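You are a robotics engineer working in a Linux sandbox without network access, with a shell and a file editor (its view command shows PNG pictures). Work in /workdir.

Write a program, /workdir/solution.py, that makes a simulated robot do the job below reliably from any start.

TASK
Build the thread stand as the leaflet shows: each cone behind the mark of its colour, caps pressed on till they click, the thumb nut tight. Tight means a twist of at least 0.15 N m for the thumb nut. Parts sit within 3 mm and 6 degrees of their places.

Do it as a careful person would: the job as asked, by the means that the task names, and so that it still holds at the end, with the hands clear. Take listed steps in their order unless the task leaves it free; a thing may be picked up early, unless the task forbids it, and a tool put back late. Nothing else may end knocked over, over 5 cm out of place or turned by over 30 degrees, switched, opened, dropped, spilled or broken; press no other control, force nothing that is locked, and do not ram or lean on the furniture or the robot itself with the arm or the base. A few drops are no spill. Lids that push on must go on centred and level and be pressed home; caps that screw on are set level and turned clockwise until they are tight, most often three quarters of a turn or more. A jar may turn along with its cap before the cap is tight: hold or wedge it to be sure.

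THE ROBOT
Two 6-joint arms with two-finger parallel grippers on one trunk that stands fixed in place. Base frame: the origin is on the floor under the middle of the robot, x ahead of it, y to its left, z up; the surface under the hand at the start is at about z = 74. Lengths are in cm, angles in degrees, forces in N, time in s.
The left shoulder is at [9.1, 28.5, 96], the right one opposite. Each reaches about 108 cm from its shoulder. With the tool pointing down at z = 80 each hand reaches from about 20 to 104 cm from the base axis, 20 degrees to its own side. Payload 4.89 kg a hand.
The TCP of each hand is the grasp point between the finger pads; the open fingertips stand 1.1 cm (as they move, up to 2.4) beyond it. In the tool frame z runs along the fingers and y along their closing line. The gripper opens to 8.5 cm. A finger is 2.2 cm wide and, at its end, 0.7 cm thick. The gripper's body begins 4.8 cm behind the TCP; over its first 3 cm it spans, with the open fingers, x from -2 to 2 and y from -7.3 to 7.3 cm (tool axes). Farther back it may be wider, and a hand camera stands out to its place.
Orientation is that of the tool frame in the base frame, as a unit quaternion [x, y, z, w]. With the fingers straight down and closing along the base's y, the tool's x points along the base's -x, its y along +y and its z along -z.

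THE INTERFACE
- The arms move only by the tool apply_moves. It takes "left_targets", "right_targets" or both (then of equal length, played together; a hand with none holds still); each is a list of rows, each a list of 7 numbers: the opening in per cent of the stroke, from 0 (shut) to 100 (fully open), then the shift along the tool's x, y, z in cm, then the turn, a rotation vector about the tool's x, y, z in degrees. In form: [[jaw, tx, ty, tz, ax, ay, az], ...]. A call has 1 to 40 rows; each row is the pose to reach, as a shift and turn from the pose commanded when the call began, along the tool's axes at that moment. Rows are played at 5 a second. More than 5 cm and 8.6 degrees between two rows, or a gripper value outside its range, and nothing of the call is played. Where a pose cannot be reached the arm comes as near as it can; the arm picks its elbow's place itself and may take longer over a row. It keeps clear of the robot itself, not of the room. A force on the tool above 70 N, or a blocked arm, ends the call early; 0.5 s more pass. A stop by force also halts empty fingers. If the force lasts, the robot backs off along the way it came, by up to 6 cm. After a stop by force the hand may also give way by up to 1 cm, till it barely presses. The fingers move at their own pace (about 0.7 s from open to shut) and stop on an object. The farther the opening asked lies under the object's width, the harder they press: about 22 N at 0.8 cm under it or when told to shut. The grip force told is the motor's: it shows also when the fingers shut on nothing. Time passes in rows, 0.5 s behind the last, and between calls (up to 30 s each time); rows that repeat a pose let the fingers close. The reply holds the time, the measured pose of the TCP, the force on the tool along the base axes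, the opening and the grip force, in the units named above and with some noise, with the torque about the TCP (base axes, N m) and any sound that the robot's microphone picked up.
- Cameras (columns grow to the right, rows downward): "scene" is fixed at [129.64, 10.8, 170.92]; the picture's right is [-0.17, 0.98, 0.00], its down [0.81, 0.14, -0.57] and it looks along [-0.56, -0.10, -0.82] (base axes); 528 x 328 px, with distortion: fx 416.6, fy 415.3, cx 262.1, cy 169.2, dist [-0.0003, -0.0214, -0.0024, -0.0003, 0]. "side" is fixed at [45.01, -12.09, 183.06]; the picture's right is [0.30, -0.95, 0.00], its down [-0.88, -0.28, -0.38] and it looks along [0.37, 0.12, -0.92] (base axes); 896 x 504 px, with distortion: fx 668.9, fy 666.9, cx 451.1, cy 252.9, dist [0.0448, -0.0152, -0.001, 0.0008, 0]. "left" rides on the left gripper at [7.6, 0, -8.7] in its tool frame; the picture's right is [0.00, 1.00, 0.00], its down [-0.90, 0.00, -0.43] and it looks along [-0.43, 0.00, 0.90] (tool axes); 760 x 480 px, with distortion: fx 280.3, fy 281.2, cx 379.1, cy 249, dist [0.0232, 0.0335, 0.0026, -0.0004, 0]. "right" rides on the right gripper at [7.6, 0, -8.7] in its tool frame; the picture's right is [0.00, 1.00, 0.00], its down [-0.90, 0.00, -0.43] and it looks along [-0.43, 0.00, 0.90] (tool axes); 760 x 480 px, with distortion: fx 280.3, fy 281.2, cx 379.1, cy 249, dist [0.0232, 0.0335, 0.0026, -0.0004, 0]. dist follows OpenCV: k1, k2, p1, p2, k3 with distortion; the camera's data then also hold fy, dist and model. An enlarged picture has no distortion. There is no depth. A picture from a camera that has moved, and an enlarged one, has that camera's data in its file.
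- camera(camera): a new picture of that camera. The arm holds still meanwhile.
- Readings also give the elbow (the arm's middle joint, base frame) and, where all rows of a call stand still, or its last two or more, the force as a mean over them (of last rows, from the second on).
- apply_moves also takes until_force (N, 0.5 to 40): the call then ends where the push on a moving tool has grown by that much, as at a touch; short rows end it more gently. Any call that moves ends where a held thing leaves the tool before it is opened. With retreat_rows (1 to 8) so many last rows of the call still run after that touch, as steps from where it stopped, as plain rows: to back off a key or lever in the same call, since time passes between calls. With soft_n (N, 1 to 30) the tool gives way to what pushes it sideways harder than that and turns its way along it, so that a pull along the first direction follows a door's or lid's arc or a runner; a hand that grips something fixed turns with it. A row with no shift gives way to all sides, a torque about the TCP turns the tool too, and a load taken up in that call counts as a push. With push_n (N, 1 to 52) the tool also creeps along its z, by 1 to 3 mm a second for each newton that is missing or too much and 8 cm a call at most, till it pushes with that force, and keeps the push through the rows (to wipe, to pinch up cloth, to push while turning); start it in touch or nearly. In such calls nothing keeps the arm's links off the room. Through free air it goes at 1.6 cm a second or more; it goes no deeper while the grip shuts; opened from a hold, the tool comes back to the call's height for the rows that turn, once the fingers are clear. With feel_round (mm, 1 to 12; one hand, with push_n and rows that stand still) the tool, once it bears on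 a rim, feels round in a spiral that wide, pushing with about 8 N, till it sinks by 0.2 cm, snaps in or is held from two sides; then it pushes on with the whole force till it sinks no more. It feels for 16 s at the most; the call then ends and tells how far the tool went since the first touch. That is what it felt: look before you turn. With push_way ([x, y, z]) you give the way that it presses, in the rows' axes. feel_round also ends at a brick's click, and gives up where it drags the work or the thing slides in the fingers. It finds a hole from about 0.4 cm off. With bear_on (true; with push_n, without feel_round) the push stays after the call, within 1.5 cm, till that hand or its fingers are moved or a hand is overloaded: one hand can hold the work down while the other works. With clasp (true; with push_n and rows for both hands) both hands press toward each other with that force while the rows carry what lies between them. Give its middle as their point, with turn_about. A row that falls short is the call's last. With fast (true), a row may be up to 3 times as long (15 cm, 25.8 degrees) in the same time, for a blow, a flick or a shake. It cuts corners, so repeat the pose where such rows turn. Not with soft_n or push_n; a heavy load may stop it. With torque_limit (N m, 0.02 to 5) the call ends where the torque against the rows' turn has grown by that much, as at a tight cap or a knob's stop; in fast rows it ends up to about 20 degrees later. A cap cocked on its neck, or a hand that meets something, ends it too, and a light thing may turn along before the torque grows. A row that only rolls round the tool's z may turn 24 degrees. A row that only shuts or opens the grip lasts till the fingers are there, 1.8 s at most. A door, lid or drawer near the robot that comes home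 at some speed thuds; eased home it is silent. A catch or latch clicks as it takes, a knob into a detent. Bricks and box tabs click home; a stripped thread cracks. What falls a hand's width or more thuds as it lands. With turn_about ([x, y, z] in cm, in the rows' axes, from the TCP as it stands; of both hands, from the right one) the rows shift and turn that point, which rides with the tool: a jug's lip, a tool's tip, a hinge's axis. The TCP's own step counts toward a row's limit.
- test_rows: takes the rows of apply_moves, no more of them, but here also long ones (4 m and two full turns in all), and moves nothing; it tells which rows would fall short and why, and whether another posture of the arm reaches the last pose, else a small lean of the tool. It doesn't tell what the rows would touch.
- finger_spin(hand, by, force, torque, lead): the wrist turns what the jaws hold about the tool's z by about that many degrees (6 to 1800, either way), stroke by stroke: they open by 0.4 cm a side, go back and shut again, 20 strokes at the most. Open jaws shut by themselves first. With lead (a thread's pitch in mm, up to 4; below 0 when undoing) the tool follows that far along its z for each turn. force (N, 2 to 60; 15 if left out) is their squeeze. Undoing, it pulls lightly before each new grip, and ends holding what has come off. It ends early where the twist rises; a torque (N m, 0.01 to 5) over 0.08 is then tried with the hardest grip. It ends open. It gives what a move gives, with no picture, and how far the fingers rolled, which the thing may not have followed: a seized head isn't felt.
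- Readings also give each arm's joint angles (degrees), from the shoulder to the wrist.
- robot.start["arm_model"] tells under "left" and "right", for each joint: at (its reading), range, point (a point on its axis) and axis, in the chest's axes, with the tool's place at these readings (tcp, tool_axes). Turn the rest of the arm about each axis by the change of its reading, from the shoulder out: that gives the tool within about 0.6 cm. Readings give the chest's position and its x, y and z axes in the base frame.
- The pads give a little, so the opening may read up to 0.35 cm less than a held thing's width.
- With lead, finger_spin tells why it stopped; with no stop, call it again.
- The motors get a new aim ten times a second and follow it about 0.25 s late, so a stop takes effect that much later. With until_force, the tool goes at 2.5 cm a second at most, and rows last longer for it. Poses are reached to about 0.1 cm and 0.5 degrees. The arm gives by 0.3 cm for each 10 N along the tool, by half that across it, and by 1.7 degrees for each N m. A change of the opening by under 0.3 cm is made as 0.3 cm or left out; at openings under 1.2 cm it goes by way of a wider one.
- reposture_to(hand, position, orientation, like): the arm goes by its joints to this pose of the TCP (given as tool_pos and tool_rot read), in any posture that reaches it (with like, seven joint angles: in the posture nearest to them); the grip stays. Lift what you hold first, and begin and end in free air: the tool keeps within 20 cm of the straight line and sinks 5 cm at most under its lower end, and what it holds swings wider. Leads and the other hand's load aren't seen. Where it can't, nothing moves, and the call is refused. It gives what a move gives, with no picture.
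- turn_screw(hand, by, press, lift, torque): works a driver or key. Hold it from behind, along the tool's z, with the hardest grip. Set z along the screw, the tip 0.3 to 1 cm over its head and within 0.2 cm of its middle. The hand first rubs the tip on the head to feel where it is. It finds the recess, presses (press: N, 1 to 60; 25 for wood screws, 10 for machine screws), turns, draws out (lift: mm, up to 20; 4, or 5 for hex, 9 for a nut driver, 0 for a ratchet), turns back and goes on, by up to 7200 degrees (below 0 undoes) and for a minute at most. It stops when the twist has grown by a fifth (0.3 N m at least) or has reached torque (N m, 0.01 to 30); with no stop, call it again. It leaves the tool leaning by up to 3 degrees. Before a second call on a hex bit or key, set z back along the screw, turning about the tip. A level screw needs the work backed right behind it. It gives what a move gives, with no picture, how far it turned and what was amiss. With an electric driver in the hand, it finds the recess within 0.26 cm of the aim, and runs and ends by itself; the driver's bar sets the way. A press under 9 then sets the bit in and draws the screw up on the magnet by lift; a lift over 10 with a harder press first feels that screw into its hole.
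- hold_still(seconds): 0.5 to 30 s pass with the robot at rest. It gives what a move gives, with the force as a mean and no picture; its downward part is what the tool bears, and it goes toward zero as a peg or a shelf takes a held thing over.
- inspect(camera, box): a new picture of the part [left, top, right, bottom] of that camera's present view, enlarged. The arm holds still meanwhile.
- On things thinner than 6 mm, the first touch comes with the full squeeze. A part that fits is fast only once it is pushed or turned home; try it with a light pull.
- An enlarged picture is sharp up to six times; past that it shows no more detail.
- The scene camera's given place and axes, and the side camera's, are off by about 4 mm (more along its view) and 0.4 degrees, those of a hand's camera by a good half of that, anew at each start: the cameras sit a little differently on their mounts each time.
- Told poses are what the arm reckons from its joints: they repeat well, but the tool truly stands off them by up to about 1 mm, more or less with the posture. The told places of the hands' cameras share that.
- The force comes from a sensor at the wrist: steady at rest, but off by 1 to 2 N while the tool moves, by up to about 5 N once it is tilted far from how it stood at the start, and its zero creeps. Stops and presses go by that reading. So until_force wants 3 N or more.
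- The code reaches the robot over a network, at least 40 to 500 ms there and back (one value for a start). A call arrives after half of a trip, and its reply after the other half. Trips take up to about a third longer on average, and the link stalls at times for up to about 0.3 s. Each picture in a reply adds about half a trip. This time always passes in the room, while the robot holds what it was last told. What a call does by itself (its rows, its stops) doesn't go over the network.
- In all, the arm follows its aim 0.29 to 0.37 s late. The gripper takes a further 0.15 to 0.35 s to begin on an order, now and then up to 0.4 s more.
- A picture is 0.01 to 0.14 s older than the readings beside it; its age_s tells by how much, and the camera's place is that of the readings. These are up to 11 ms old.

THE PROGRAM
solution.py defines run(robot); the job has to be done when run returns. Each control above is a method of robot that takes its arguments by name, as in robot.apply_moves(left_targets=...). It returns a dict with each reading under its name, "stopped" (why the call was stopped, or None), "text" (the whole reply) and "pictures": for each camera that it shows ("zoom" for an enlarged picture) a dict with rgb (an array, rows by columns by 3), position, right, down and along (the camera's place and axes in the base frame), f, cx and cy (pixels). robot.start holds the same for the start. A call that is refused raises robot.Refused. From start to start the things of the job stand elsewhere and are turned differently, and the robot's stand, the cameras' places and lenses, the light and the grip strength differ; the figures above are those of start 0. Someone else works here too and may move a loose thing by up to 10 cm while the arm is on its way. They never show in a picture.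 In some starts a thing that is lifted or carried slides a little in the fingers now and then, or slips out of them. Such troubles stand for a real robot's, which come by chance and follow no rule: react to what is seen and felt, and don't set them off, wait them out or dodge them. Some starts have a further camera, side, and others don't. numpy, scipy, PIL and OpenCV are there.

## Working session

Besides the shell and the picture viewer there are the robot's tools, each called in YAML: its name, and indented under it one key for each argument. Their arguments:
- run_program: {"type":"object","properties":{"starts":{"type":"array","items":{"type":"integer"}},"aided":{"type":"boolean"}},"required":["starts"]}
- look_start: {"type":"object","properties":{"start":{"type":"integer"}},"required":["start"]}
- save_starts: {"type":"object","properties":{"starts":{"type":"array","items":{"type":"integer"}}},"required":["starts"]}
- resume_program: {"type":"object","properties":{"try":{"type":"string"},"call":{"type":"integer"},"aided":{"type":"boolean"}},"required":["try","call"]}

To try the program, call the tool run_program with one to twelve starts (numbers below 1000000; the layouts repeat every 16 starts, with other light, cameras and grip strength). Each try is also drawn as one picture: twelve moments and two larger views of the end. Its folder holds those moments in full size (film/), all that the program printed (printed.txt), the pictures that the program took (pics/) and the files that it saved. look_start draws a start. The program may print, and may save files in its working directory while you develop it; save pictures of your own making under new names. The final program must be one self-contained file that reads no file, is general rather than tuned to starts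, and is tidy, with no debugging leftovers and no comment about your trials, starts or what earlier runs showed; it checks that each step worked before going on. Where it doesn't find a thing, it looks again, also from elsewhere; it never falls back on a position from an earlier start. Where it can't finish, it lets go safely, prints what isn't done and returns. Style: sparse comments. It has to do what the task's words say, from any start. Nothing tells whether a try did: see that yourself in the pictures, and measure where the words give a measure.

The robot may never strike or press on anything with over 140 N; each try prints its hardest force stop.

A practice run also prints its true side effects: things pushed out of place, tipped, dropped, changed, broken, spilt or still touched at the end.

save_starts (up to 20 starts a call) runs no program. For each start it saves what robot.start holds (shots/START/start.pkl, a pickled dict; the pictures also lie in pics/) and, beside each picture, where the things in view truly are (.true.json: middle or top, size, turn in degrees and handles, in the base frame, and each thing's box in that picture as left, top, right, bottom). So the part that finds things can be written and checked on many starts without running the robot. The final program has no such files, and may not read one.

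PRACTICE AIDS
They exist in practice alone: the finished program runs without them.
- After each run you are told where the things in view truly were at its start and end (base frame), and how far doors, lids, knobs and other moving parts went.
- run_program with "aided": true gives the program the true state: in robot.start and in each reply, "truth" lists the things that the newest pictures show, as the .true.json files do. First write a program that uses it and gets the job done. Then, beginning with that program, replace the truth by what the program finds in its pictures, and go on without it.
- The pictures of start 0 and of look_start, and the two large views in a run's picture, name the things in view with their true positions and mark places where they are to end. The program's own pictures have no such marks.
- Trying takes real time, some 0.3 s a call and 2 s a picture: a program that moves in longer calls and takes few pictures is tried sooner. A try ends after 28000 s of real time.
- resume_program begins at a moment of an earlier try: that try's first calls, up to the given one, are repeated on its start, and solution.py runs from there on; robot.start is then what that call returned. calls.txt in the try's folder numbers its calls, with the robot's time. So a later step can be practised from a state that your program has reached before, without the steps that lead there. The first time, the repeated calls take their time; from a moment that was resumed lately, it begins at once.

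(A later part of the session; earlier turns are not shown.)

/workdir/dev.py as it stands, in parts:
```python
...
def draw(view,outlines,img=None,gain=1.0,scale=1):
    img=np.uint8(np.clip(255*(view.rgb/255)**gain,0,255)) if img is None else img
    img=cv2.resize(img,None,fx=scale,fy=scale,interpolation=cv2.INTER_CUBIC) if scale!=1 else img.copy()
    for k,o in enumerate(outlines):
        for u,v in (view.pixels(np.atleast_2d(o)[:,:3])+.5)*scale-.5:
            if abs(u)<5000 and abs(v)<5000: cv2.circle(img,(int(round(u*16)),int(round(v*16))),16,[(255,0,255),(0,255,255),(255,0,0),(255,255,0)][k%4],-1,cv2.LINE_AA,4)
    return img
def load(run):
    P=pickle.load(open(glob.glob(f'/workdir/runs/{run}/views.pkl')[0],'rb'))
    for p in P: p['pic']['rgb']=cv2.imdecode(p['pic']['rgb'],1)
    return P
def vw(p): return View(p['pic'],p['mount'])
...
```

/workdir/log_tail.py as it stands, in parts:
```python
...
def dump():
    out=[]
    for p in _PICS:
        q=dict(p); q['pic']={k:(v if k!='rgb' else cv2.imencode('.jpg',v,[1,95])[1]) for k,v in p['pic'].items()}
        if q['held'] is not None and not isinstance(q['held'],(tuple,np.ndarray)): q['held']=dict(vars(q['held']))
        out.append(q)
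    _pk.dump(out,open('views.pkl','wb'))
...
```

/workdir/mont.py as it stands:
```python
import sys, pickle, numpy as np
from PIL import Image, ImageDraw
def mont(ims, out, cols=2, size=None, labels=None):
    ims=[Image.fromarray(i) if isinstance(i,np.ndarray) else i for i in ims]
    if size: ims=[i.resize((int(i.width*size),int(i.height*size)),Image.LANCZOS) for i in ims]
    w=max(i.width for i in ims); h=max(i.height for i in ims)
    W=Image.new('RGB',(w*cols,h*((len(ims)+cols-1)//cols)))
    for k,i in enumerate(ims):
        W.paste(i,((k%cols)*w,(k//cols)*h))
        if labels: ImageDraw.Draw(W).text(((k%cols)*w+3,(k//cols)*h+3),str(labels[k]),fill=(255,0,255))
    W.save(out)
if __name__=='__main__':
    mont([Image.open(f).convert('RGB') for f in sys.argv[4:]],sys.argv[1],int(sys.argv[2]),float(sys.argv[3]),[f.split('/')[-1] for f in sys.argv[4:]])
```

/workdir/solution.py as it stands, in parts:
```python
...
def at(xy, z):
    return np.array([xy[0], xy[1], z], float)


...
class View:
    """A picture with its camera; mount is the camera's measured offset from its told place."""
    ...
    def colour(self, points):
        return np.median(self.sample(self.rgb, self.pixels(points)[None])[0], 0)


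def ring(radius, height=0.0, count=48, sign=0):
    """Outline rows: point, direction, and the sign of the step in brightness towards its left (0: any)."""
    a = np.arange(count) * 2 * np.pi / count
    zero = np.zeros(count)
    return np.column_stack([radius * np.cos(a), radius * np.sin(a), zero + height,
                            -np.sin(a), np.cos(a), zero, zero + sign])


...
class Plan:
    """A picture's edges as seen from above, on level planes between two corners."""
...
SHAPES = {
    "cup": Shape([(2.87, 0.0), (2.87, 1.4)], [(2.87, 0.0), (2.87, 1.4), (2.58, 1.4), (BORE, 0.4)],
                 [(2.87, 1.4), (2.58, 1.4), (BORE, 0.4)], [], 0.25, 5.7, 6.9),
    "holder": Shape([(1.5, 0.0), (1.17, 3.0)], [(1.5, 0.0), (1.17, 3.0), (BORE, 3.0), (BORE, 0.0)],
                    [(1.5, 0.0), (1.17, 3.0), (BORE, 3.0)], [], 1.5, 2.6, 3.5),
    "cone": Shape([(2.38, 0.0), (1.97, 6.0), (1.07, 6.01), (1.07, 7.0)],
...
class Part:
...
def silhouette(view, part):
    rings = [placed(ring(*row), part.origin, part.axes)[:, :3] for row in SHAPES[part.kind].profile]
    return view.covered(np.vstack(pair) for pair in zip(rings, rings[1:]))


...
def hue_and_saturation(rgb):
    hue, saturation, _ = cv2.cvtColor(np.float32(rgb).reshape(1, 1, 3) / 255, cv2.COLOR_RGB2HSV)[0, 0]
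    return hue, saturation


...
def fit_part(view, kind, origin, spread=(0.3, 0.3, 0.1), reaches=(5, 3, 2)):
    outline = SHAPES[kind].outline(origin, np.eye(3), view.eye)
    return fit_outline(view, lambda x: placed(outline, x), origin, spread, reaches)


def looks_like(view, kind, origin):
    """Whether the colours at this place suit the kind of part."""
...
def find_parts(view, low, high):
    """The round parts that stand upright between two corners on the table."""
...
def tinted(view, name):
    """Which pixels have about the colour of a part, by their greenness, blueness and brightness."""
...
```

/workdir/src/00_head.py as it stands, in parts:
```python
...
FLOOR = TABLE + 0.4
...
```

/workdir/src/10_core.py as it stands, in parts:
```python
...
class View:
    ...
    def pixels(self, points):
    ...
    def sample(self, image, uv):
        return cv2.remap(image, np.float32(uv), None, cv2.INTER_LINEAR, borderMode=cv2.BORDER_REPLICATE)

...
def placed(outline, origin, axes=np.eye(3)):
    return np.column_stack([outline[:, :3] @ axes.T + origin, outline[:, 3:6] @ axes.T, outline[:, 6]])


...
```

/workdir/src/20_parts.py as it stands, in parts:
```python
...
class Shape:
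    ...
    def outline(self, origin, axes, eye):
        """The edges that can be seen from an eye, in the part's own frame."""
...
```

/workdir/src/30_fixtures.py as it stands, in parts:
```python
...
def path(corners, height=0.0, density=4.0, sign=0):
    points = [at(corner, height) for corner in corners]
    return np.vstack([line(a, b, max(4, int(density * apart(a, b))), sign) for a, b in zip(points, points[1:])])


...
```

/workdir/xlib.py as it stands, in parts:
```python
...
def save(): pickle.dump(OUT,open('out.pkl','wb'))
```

View /workdir/o.png

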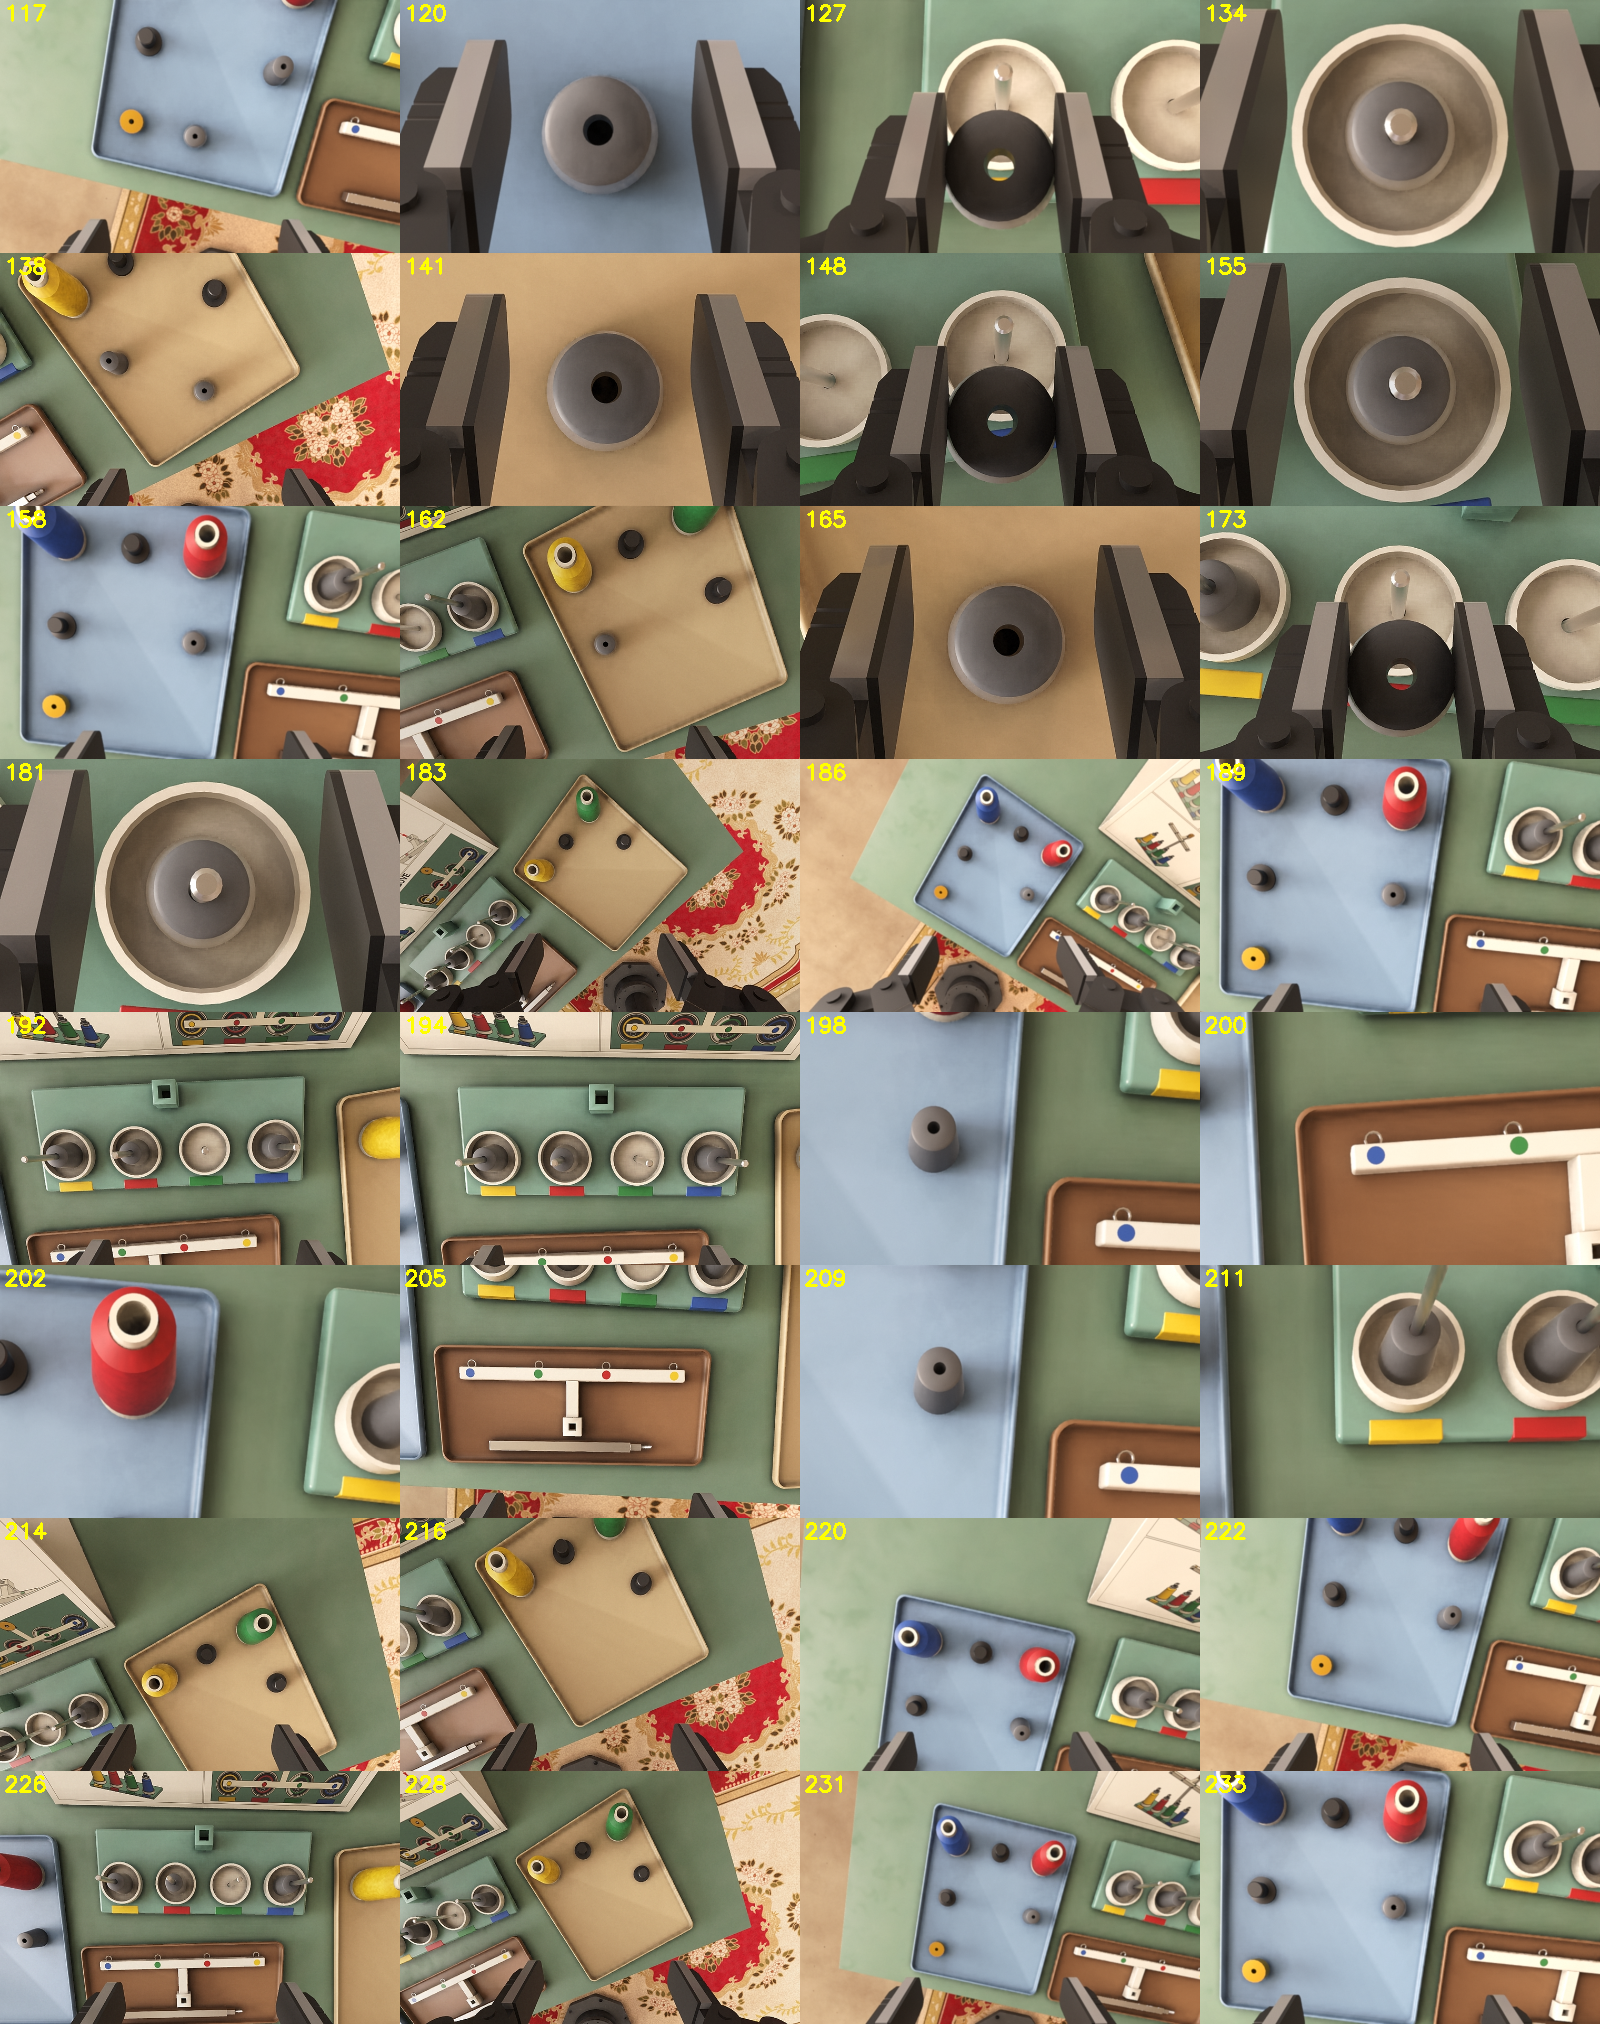

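```bash
cd /workdir && cat dev.py; cat runs/034_start331/pics/158_zoom.json; cat > d331.py <<'E'
import json,glob,sys,numpy as np,cv2
from PIL import Image
import solution as S
def view(run,k):
    f=glob.glob(f'runs/{run}/pics/{k:03d}_*.png')[0]
    j=json.load(open(f[:-4]+'.json'))
    j['rgb']=np.array(Image.open(f).convert('RGB'))
    for n in ('position','right','down','along'): j[n]=np.array(j[n])
    return S.View(j)
if __name__=='__main__':
  for k in (15,117,158,186,189,198,209,222,231,233):
    v=view('034_start331',k)
    g=np.array([78.8,19.4,74.3])
    plan=S.Plan(v,g[:2]-3,g[:2]+3,0.1)
    sh=S.SHAPES['holder']
    votes=np.mean([plan.votes(S.ring(r,count=180),S.FLOOR-0.1+h) for r,h in sh.marks],0)
    xy=plan.cells.reshape(-1,2)[votes.argmax()]
    o,found=S.fit_part(v,'holder',S.at(xy,74.3))
    shade=lambda r,h:v.colour(o+S.ring(r,h,16)[:,:3])
    face,mid=shade(.8,3),shade(.1,3)
    print(k,xy.round(1),'vote %.2f found %.2f'%(votes.max(),found),'face',face.round(),'hole %.2f'%(mid.mean()/face.mean()),'sat %.2f'%S.hue_and_saturation(face)[1],'side %.0f ground %.0f'%(shade(1.35,1.2).mean(),shade(2.1,0).mean()),S.looks_like(v,'holder',o),[(p.kind,p.origin.round(1).tolist()) for p in S.find_parts(v,g[:2]-4,g[:2]+4)])
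    m=S.tinted(v,'holder'); sil=S.silhouette(v,S.Part('holder',o)); l=v.log[sil]
    print('    tint share %.2f'%m[sil].mean(), np.percentile(l[:,1]-(l[:,0]+l[:,2])/2,[10,50,90]).round(3),np.percentile(l[:,2]-l[:,0],[10,50,90]).round(3),(np.percentile(l.mean(1),[10,50,90])-np.median(v.log.mean(2))).round(2))
E
python3 d331.py
```

```text
import pickle, json, glob, sys, time
import numpy as np, cv2
from scipy.spatial.transform import Rotation
from mont import mont
np.set_printoptions(precision=3,suppress=True,linewidth=200)
for f in sorted(glob.glob('/workdir/src/[0-8]*.py')): exec(compile(open(f).read(),f,'exec'))
def draw(view,outlines,img=None,gain=1.0,scale=1):
    img=np.uint8(np.clip(255*(view.rgb/255)**gain,0,255)) if img is None else img
    img=cv2.resize(img,None,fx=scale,fy=scale,interpolation=cv2.INTER_CUBIC) if scale!=1 else img.copy()
    for k,o in enumerate(outlines):
        for u,v in (view.pixels(np.atleast_2d(o)[:,:3])+.5)*scale-.5:
            if abs(u)<5000 and abs(v)<5000: cv2.circle(img,(int(round(u*16)),int(round(v*16))),16,[(255,0,255),(0,255,255),(255,0,0),(255,255,0)][k%4],-1,cv2.LINE_AA,4)
    return img
def load(run):
    P=pickle.load(open(glob.glob(f'/workdir/runs/{run}/views.pkl')[0],'rb'))
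    for p in P: p['pic']['rgb']=cv2.imdecode(p['pic']['rgb'],1)
    return P
def vw(p): return View(p['pic'],p['mount'])
def truth(s):
    t=json.load(open(f'/workdir/shots/{s%16}/pics/000_scene.true.json'))['things']
    for c in ('right','left','side'):
        for a in json.load(open(f'/workdir/shots/{s%16}/pics/000_{c}.true.json'))['things']:
            if not any(a['centre']==b['centre'] for b in t): t.append(a)
    return t
def note(*a): print(*a)
class FakeArm:
    point=Arm.point; covers=Arm.covers; local=Arm.local
    def __init__(s,p):
        s.pos,s.axes,s.gap=p['pos'],p['axes'],p['gap']; h=p['held']
        s.held=Part(h['kind'],h['origin'],h['axes'],h['colour']) if h else None
{"position": [78.94, 19.41, 106.59], "right": [0.14, -0.9901, 0.0024], "down": [-0.9738, -0.1372, 0.1816], "along": [-0.1795, -0.0278, -0.9834], "f": 498.9, "cx": 370.8, "cy": 348.0, "age_s": 0.048}15 [78.8 19.5] vote 0.60 found 0.59 face [129. 117. 111.] hole 0.29 sat 0.14 side 116 ground 152 True [('holder', [78.8, 19.6, 74.3])]
    tint share 0.98 [-0.018 -0.015 -0.011] [-0.15  -0.076  0.094] [-0.45 -0.22 -0.07]
117 [78.7 19.5] vote 0.61 found 0.62 face [128. 116. 109.] hole 0.12 sat 0.15 side 113 ground 172 True [('holder', [78.7, 19.5, 74.3])]
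    tint share 0.95 [-0.021 -0.016 -0.011] [-0.157 -0.047  0.078] [-0.57 -0.3  -0.08]
158 [78.8 19.5] vote 0.57 found 0.38 face [125. 113. 106.] hole 0.03 sat 0.15 side 119 ground 173 True []
    tint share 0.96 [-0.019 -0.014 -0.01 ] [-0.166 -0.107  0.083] [-0.52 -0.22  0.07]
186 [78.8 19.5] vote 0.53 found 0.64 face [128. 117. 110.] hole 0.35 sat 0.14 side 131 ground 174 True [('holder', [78.7, 19.4, 74.3])]
    tint share 0.98 [-0.018 -0.015 -0.011] [-0.142 -0.061  0.102] [-0.49 -0.21 -0.07]
189 [78.8 19.5] vote 0.59 found 0.37 face [129. 117. 110.] hole 0.02 sat 0.15 side 123 ground 180 True []
    tint share 0.97 [-0.018 -0.015 -0.011] [-0.164 -0.106  0.08 ] [-0.46 -0.22  0.06]
198 [78.8 19.5] vote 0.62 found 0.62 face [122. 111. 104.] hole 0.11 sat 0.14 side 101 ground 156 True [('holder', [78.8, 19.5, 74.3])]
    tint share 0.96 [-0.022 -0.015 -0.009] [-0.169 -0.091  0.044] [-0.74 -0.36 -0.04]
209 [78.8 19.5] vote 0.62 found 0.57 face [130. 118. 111.] hole 0.10 sat 0.14 side 106 ground 164 True [('holder', [78.8, 19.5, 74.3])]
    tint share 0.96 [-0.022 -0.015 -0.01 ] [-0.169 -0.09   0.045] [-0.78 -0.39 -0.07]
222 [78.7 19.5] vote 0.61 found 0.68 face [129. 117. 110.] hole 0.16 sat 0.15 side 112 ground 174 True [('holder', [78.7, 19.5, 74.3])]
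    tint share 0.96 [-0.02  -0.015 -0.011] [-0.16  -0.074  0.081] [-0.51 -0.27 -0.06]
231 [78.8 19.5] vote 0.57 found 0.73 face [121. 110. 104.] hole 0.27 sat 0.15 side 118 ground 166 True [('holder', [78.8, 19.5, 74.3])]
    tint share 0.98 [-0.018 -0.015 -0.011] [-0.151 -0.072  0.102] [-0.48 -0.19 -0.05]
233 [78.8 19.5] vote 0.57 found 0.41 face [128. 116. 108.] hole 0.08 sat 0.16 side 121 ground 182 True []
    tint share 0.97 [-0.018 -0.014 -0.011] [-0.168 -0.108  0.073] [-0.5  -0.23  0.06]
```

```bash
cd /workdir && cat log_tail.py | head -60; nproc; python3 - <<'E'
from dev import *
P=load('033_start313')
print(len(P),P[5].keys())
import collections
print(collections.Counter(p.get('tag') or p.get('where') or p.get('caller') for p in P))
print({k:v for k,v in P[5].items() if k!='pic'})
E
```

```text
import pickle as _pk
_LOG=open('log.txt','w'); _PICS=[]
np.set_printoptions(precision=2,suppress=True,linewidth=200)
def note(*a):
    a=[np.round(x,0) if isinstance(x,tuple) else x for x in a]
    _LOG.write(' '.join(('%.2f'%x if isinstance(x,float) else str(x)) for x in a)+'\n'); _LOG.flush()
_read=Arm.read
def _rd(self,reply):
    _read(self,reply)
    import sys as _s
    f=_s._getframe(1); names=[]
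    while f and len(names)<4:
        if f.f_code.co_name not in ('send','follow'): names.append(f.f_code.co_name)
        f=f.f_back
    extra=[l[:160] for l in reply['text'].split('\n') if not l.startswith(('left_','right_','chest','clock','left joints','right joints'))]
    extra=[('TOUCH' if 'changed by as much' in l else l) for l in extra]
    note('  .',reply['clock'],self.side[0],'<'.join(names[:3]),self.pos,np.round(angles(self.axes),1),'g',self.gap,'F',np.round(self.force,1),'T',reply[self.side+'_wrist_torque'][2],'q7',reply[self.side+'_joint angles'][6],*extra)
Arm.read=_rd
_look=Arm.look
def _lk(self,*a,**k):
    import sys as _s
    v=_look(self,*a,**k)
    who=_s._getframe(1).f_code.co_name; who=_s._getframe(2).f_code.co_name if who=='look_at' else who
    note('  PIC',len(_PICS),self.side,who)
    _PICS.append(dict(who=who,side=self.side,pos=self.pos,axes=self.axes,gap=self.gap,mount=self.mount.copy(),pic=v.picture,held=self.held and Part(self.held.kind,self.held.origin.copy(),self.held.axes.copy(),self.held.colour)))
    T=self.robot.last.get('truth'); _PICS[-1]['truth']=T; _PICS[-1]['call']=self.robot.n
    if T and self.held:
        T=T['things'] if isinstance(T,dict) else T
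        h=self.held; ax=self.axes@h.axes
        c=self.point(h.origin)+ax@({'mast':[0,0,9.85],'guide':[-2.35,0,.7]}.get(h.kind) or [0,0,SHAPES[h.kind].height/2])
        t=min(T,key=lambda t:np.linalg.norm(np.array(t['centre'])-c))
        note('TRUE',h.kind,t['name'].split()[-1],(np.array(t['centre'])-c)@yawed(angles(self.axes)[0]),t['tilt'],'believed tilt',float(np.degrees(np.arccos(min(1,ax[2,2])))))
    return v
Arm.look=_lk
_vi=View.__init__
def _v(self,picture,*a,**k):
    _vi(self,picture,*a,**k); self.picture=picture
View.__init__=_v
def dump():
    out=[]
    for p in _PICS:
        q=dict(p); q['pic']={k:(v if k!='rgb' else cv2.imencode('.jpg',v,[1,95])[1]) for k,v in p['pic'].items()}
        if q['held'] is not None and not isinstance(q['held'],(tuple,np.ndarray)): q['held']=dict(vars(q['held']))
        out.append(q)
    _pk.dump(out,open('views.pkl','wb'))
class Counted:
    def __init__(s,r,n=0): s.r=r; s.n=n; s.start=r.start; s.Refused=r.Refused
    def __getattr__(s,k):
        f=getattr(s.r,k)
        def g(**kw):
            s.n+=1; s.last=f(**kw); return s.last
        return g
def _plain(o):
    if isinstance(o,Part): return ('__part',o.kind,o.origin,o.axes,o.colour)
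    if isinstance(o,list): return [_plain(x) for x in o]
    return o
def _rich(o):
    if isinstance(o,tuple) and len(o) and isinstance(o[0],str) and o[0]=='__part': return Part(*o[1:])
2
88 dict_keys(['who', 'side', 'pos', 'axes', 'gap', 'mount', 'pic', 'held', 'truth', 'call'])
Counter({None: 88})
{'who': 'overlook', 'side': 'left', 'pos': array([73.57, 23.29, 96.3 ]), 'axes': array([[ 0.948,  0.195,  0.25 ],
       [ 0.188, -0.981,  0.054],
       [ 0.256, -0.005, -0.967]]), 'gap': 8.51, 'mount': array([-0.121, -0.184,  0.257, -0.03 , -0.013, -0.016]), 'held': None, 'truth': None, 'call': 13}
```

```bash
cd /workdir && cat > thr.py <<'E'
from dev import *
import os
from multiprocessing import Pool
def cands(view,low,high):
    plan = Plan(view, low, high, 0.1); C=[]
    for kind, shape in SHAPES.items():
        votes = np.mean([plan.votes(ring(radius, count=180), FLOOR - 0.1 + height) for radius, height in shape.marks], 0)
        peaks = (votes == cv2.dilate(votes, np.ones((15, 15)))) & (votes > 0.42)
        for xy, vote in zip(plan.cells[peaks], votes[peaks]):
            origin, found = fit_part(view, kind, at(xy, FLOOR - 0.1))
            if vote + found > 0.7 and looks_like(view, kind, origin):
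                C.append((vote + found + 0.1 * shape.height, kind, origin, vote, found))
    out, covered = [], np.zeros(view.rgb.shape[:2], np.float32)
    for _, kind, origin, vote, found in sorted(C, key=lambda c: -c[0]):
        if view.sample(covered, view.pixels([[origin + SHAPES[kind].middle]])).item() < 0.5:
            out.append((kind,origin,float(vote),found)); covered[silhouette(view, Part(kind,origin))] = 1.0
    return out
def job(run):
    cv2.setNumThreads(1)
    P=load(run); R=[]
    for k,p in enumerate(P):
        if p['who'] not in('overlook','pick'): continue
        v=vw(p); c=np.array(v.rgb.shape[1::-1])/2
        ray=v.axes@np.r_[(c-v.centre)/v.focal,1]; mid=v.eye+ray*(FLOOR-v.eye[2])/ray[2]
        if p['who']=='overlook' and abs(mid[1]+4)<12: continue
        h=12 if p['who']=='overlook' else 4.5
        R+=[(run,k,p['who'],*c) for c in cands(v,mid[:2]-h,mid[:2]+h)]
    return R
if __name__=='__main__':
    runs=[os.path.basename(d) for d in sorted(glob.glob('runs/033_*')+glob.glob('runs/030_*')) if os.path.exists(d+'/views.pkl')]
    with Pool(2) as pool: R=sum(pool.map(job,runs),[])
    pickle.dump(R,open('thr.pkl','wb'))
E
time python3 thr.py; cat > thr2.py <<'E'
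import pickle,numpy as np,collections
R=pickle.load(open('thr.pkl','rb'))
good=collections.defaultdict(list)
for r in R:
    if r[5]+r[6]>1.1: good[r[0],r[3]].append(r[4])
T=collections.defaultdict(list)
for r in R:
    g=np.array(good[r[0],r[3]]); true=len(g) and np.hypot(*(g-r[4])[:,:2].T).min()<0.7
    T[r[3],r[2],bool(true)].append(r[5]+r[6])
    if not true and r[5]+r[6]>0.85: print(r[0],r[1],r[2],r[3],r[4].round(1),'%.2f %.2f'%r[5:7])
for k in sorted(T): print(k,len(T[k]),np.histogram(T[k],[.7,.8,.85,.9,.95,1,1.05,1.1,1.2,3])[0])
E
python3 thr2.py
```

```text
030_start302 34 overlook nut [ 58.9 -35.6  74.3] 0.42 0.68
030_start303 16 overlook nut [74.6 13.7 74.3] 0.43 0.46
030_start303 40 overlook holder [ 85.8 -12.   74.3] 0.43 0.61
030_start305 45 overlook cone [86.   5.9 74.3] 0.61 0.35
030_start306 94 overlook nut [ 57.8 -22.3  74.3] 0.43 0.51
030_start306 105 overlook nut [ 39.1 -28.3  74.3] 0.53 0.54
030_start306 105 overlook nut [ 36.7 -28.   74.3] 0.49 0.56
030_start306 105 overlook nut [ 50.2 -16.2  74.3] 0.51 0.35
030_start306 106 overlook nut [ 48.5 -18.6  74.3] 0.49 0.43
030_start306 108 overlook nut [ 47.2 -20.3  74.3] 0.49 0.45
030_start306 109 overlook nut [ 46.3 -21.4  74.3] 0.45 0.44
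030_start306 118 overlook nut [ 42.2 -43.5  74.3] 0.43 0.50
030_start306 126 overlook nut [ 40.  -43.9  74.3] 0.43 0.44
030_start306 141 overlook nut [ 41.  -44.3  74.3] 0.43 0.46
030_start306 149 overlook nut [ 18.7 -42.4  74.3] 0.44 0.59
030_start306 158 overlook nut [ 38.1 -44.   74.3] 0.42 0.50
030_start306 158 overlook nut [ 18.4 -42.5  74.3] 0.43 0.43
030_start306 162 overlook nut [ 18.5 -42.4  74.3] 0.44 0.62
030_start307 86 overlook nut [ 56.1 -37.   74.3] 0.52 0.57
030_start307 88 overlook nut [ 44.3 -33.9  74.3] 0.48 0.61
030_start307 89 overlook nut [ 41.7 -33.   74.3] 0.51 0.56
033_start312 33 overlook holder [ 87.7 -17.1  74.3] 0.47 0.42
033_start312 37 overlook holder [ 87.3 -17.   74.3] 0.47 0.59
033_start313 46 overlook cone [87.5  5.1 74.3] 0.60 0.31
033_start316 46 overlook cone [90.9  5.6 74.3] 0.49 0.37
033_start319 37 overlook holder [ 86.1 -12.1  74.3] 0.47 0.61
033_start321 39 overlook cap [100.2 -29.1  74.3] 0.46 0.51
033_start321 47 overlook cone [86.1  5.6 74.3] 0.54 0.40
033_start322 72 overlook holder [ 69.2 -15.6  74.3] 0.55 0.46
033_start322 77 overlook holder [ 69.3 -15.6  74.3] 0.59 0.46
('cap', 'overlook', False) 1 [0 0 0 0 1 0 0 0 0]
('cap', 'overlook', True) 653 [  0   0   0   0   0   0   1   6 646]
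('cap', 'pick', True) 98 [ 0  1  2  1  3  2  4 12 73]
('cone', 'overlook', False) 5 [1 0 1 2 1 0 0 0 0]
('cone', 'overlook', True) 351 [  0   0   0   0   0   0   0   7 344]
('cone', 'pick', True) 102 [  0   0   0   0   0   0   0   0 102]
('cup', 'overlook', True) 244 [  0   0   0   0   0   0   0   5 239]
('cup', 'pick', True) 98 [ 0  0  0  0  0  0  0  0 98]
('holder', 'overlook', False) 9 [2 1 1 0 0 2 3 0 0]
('holder', 'overlook', True) 483 [  0   0   0   1   5   9  11  23 434]
('holder', 'pick', True) 98 [ 0  0  0  0  0  0  0  0 98]
('nut', 'overlook', False) 24 [1 4 6 5 0 1 7 0 0]
('nut', 'overlook', True) 213 [  0   0   0   1   0   0   4  51 157]
('nut', 'pick', False) 2 [2 0 0 0 0 0 0 0 0]
('nut', 'pick', True) 32 [10  1  0  0  0  0  0  0 21]
real	1m15.869s
user	2m13.842s
sys	0m1.205s
```

```bash
cd /workdir && cat > thr3.py <<'E'
from dev import *
R=pickle.load(open('thr.pkl','rb'))
ims=[];labs=[]
for r in R:
    if (r[2]=='pick' and r[3]=='cap' and r[5]+r[6]<1.05) or (r[0]=='033_start322' and r[1]==72 and r[3]=='holder'):
        P=load(r[0]); print(r[0],r[1],r[4].round(1),'%.2f %.2f'%r[5:7],[p['who'] for p in P[r[1]-1:r[1]+4]])
        v=vw(P[r[1]]); im=draw(v,[placed(SHAPES[r[3]].outline(r[4],np.eye(3),v.eye),r[4])],gain=0.6)
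        ims.append(cv2.resize(im,(570,360))); labs.append(r[0][-3:]+' %d'%r[1])
mont(ims,'o.png',3,None,labs)
E
python3 thr3.py
```

```text
030_start300 63 [ 85.9 -49.5  74.3] 0.61 0.36 ['overlook', 'pick', 'sight', 'sits', 'overlook']
030_start300 71 [ 94.8 -40.8  74.3] 0.61 0.22 ['overlook', 'pick', 'overlook', 'overlook', 'pick']
030_start300 74 [ 94.8 -40.8  74.3] 0.59 0.40 ['overlook', 'pick', 'sight', 'sits', 'overlook']
030_start302 81 [ 88.5 -38.1  74.4] 0.60 0.43 ['overlook', 'pick', 'sight', 'sits', 'overlook']
030_start309 58 [ 79.  -41.1  74.4] 0.62 0.37 ['overlook', 'pick', 'sight', 'sits', 'overlook']
033_start314 68 [ 89.1 -36.2  74.3] 0.58 0.30 ['overlook', 'pick', 'sight', 'sits', 'overlook']
033_start318 61 [ 79.5 -46.7  74.3] 0.61 0.29 ['overlook', 'pick', 'sight', 'sits', 'overlook']
033_start319 59 [ 81.3 -40.3  74.4] 0.60 0.43 ['overlook', 'pick', 'sight', 'sits', 'overlook']
033_start321 63 [ 78.8 -44.8  74.3] 0.60 0.32 ['overlook', 'pick', 'sight', 'sits', 'overlook']
033_start322 72 [ 69.2 -15.6  74.3] 0.55 0.46 ['sits', 'overlook', 'pick_lying', 'sight_socket', 'sight_socket']
```

View /workdir/o.png

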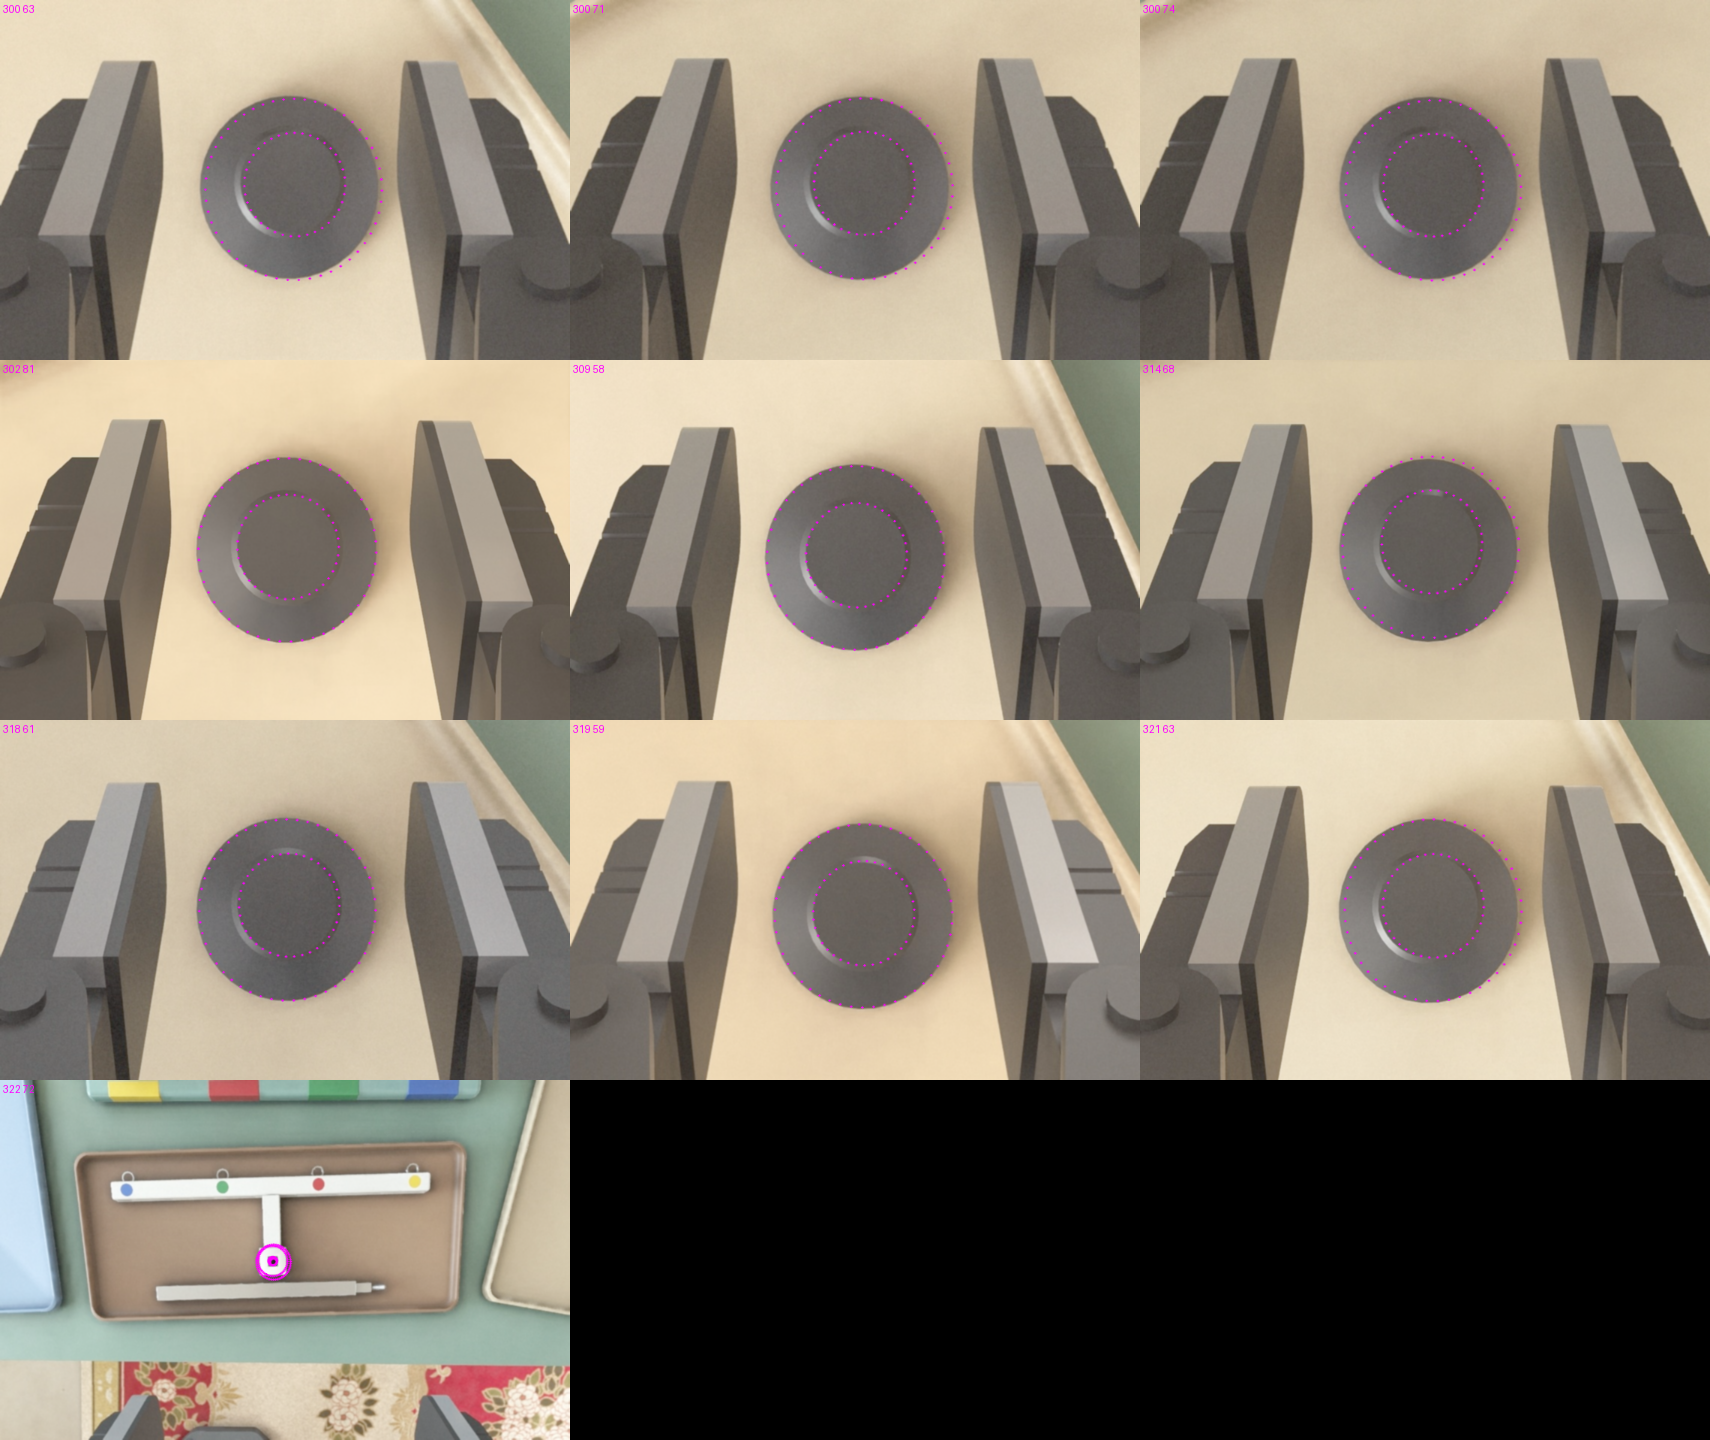

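```bash
cd /workdir && cat > wb.py <<'E'
from dev import *
import os
from PIL import Image
def view(f):
    j=json.load(open(f[:-4]+'.json')); j['rgb']=np.array(Image.open(f).convert('RGB'))
    for n in ('position','right','down','along'): j[n]=np.array(j[n])
    return View(j)
def m(c):
    l=np.log(np.asarray(c)+20.); return np.array([l[1]-(l[0]+l[2])/2,l[2]-l[0]])
rows=[]
for d in sorted(glob.glob('runs/03[034]_*')):
    F=sorted(glob.glob(d+'/pics/*_zoom.png'))
    cal={'left':view(F[0]),'right':view(F[1])}
    for side,f in (('right',F[3]),('left',F[4])):
        v=view(f); c=np.array(v.rgb.shape[1::-1])/2
        ray=v.axes@np.r_[(c-v.centre)/v.focal,1]; mid=v.eye+ray*(FLOOR-v.eye[2])/ray[2]
        P=find_parts(v,mid[:2]-18,mid[:2]+18)
        def col(kind,r,h):
            q=[v.colour(p.origin+ring(r,h,16)[:,:3]) for p in P if p.kind==kind]
            return m(np.mean(q,0)) if q else np.full(2,np.nan)
        rows.append(np.r_[int(d[-3:]),side=='left',col('cup',2.72,1.4),col('holder',.8,3),col('cap',.5,2),col('holder',2.2,0),col('holder',3.2,0)])
rows=np.array(rows); np.save('wb.npy',rows)
np.set_printoptions(precision=2,linewidth=200,suppress=True)
print('start left | cup g b | holder g b | cap g b | ground near | ground')
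print(rows[rows[:,1]==1]); print(rows[rows[:,1]==0][::3])
E
python3 wb.py; python3 - <<'E'
import sys; sys.path.insert(0,'/workdir')
import os; os.chdir('/workdir')
from d331 import *
ims=[]
for k in (189,198,222):
    v=view('034_start331',k); ims+= [np.uint8(v.rgb),np.uint8(np.dstack([S.tinted(v,'holder')]*3)*255)]
from mont import mont
mont([cv2.resize(i,(570,360)) for i in ims],'o.png',2,None,list(range(6)))
E
```

```text
start left | cup g b | holder g b | cap g b | ground near | ground
[[300.     1.    -0.02  -0.    -0.04  -0.02  -0.04  -0.08  -0.01   0.24  -0.01   0.23]
 [301.     1.     0.02  -0.06  -0.    -0.04   0.01  -0.1    0.01   0.25   0.01   0.25]
 [302.     1.     0.01   0.02   0.    -0.02   0.01  -0.08   0.02   0.22   0.02   0.22]
 [303.     1.    -0.    -0.01  -0.01  -0.04  -0.    -0.1    0.02   0.22   0.01   0.21]
 [304.     1.     0.02  -0.05  -0.01  -0.11  -0.01  -0.17   0.01   0.16   0.01   0.15]
 [305.     1.     0.    -0.01  -0.02  -0.07  -0.01  -0.13   0.     0.22   0.     0.2 ]
 [306.     1.     0.02  -0.06   0.02  -0.04   0.02  -0.09   0.03   0.26   0.04   0.26]
 [307.     1.     0.    -0.    -0.01  -0.01  -0.    -0.05   0.02   0.26   0.02   0.25]
 [308.     1.    -0.     0.02  -0.03   0.08  -0.03   0.05   0.     0.31   0.     0.31]
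 [309.     1.     0.    -0.03  -0.01  -0.02  -0.01  -0.06   0.01   0.2    0.01   0.19]
 [310.     1.     0.    -0.04  -0.02  -0.03  -0.01  -0.07  -0.01   0.26  -0.     0.26]
 [311.     1.     0.    -0.01  -0.01  -0.04  -0.01  -0.08   0.01   0.27   0.01   0.25]
 [312.     1.    -0.    -0.    -0.01  -0.01  -0.01  -0.05   0.01   0.27   0.01   0.25]
 [313.     1.     0.01  -0.02  -0.    -0.02   0.    -0.08   0.02   0.28   0.02   0.27]
 [314.     1.     0.    -0.03  -0.01  -0.04  -0.01  -0.09   0.01   0.22   0.01   0.21]
 [315.     1.     0.01  -0.02  -0.02  -0.04  -0.01  -0.08  -0.01   0.26  -0.     0.26]
 [316.     1.     0.    -0.03  -0.02   0.01  -0.01  -0.03   0.01   0.28   0.02   0.27]
 [317.     1.     0.    -0.01   0.    -0.01   0.    -0.05   0.02   0.23   0.02   0.21]
 [318.     1.     0.    -0.04  -0.01  -0.01  -0.01  -0.04   0.02   0.25   0.02   0.23]
 [319.     1.     0.02  -0.07  -0.    -0.08   0.    -0.12   0.02   0.2    0.03   0.19]
 [320.     1.     0.    -0.     0.01  -0.04   0.    -0.09   0.01   0.25   0.02   0.26]
 [321.     1.     0.01  -0.03  -0.    -0.06   0.01  -0.12   0.02   0.21   0.02   0.19]
 [322.     1.    -0.    -0.05  -0.01   0.04  -0.01  -0.02   0.     0.33   0.01   0.32]
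 [323.     1.     0.01  -0.01  -0.    -0.05   0.01  -0.11   0.02   0.25   0.02   0.23]
 [324.     1.     0.01  -0.04  -0.01  -0.06  -0.01  -0.14   0.06  -0.37   0.06  -0.35]
 [325.     1.    -0.    -0.08  -0.02  -0.07  -0.02  -0.11  -0.01   0.22  -0.     0.21]
 [326.     1.     0.     0.04  -0.01   0.12  -0.     0.08   0.01   0.4    0.02   0.39]
 [327.     1.     0.02  -0.06   0.01  -0.03   0.01  -0.07   0.02   0.26   0.03   0.26]
 [328.     1.     0.    -0.     0.02   0.     0.02  -0.04   0.03   0.29   0.04   0.28]
 [329.     1.     0.01  -0.02  -0.01  -0.02  -0.01  -0.06   0.02   0.24   0.02   0.23]
 [330.     1.     0.     0.01  -0.03   0.1   -0.02   0.06  -0.     0.38   0.01   0.38]
 [331.     1.     0.01  -0.11  -0.02  -0.12  -0.01  -0.18  -0.     0.17   0.     0.18]
 [332.     1.     0.     0.05  -0.01   0.09  -0.     0.04   0.02   0.34   0.02   0.32]
 [333.     1.     0.    -0.    -0.01   0.03  -0.01  -0.01   0.02   0.28   0.02   0.27]
 [334.     1.     0.01  -0.07  -0.03  -0.09  -0.03  -0.13  -0.01   0.19  -0.     0.18]
 [335.     1.     0.    -0.01   0.01  -0.07   0.02  -0.11   0.04   0.2    0.03   0.19]]
[[300.     0.     0.01  -0.06  -0.01  -0.01  -0.    -0.08   0.05  -0.36   0.05  -0.33]
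 [303.     0.     0.01  -0.05  -0.    -0.1    0.    -0.18   0.05  -0.44   0.07  -0.42]
 [306.     0.     0.03  -0.1    0.02  -0.03   0.02  -0.09   0.07  -0.38   0.08  -0.38]
 [309.     0.     0.01  -0.09  -0.    -0.03  -0.01  -0.11   0.05  -0.35   0.06  -0.35]
 [312.     0.     0.01  -0.14  -0.01  -0.1   -0.01  -0.17   0.03  -0.4    0.05  -0.41]
 [315.     0.     0.02  -0.16  -0.    -0.11   0.    -0.17   0.05  -0.46   0.06  -0.47]
 [318.     0.     0.01  -0.07  -0.01   0.03  -0.01  -0.06   0.04  -0.31   0.05  -0.32]
 [321.     0.     0.02  -0.12  -0.    -0.07   0.    -0.14   0.05  -0.43   0.06  -0.42]
 [324.     0.      nan    nan  -0.01  -0.08    nan    nan  -0.01   0.05  -0.     0.08]
 [327.     0.     0.04  -0.13   0.    -0.11   0.    -0.17   0.05  -0.47   0.06  -0.46]
 [330.     0.     0.    -0.06  -0.03   0.06  -0.02  -0.03   0.03  -0.31   0.03  -0.32]
 [333.     0.     0.01  -0.    -0.     0.08  -0.01   0.01   0.05  -0.26   0.06  -0.25]]
```

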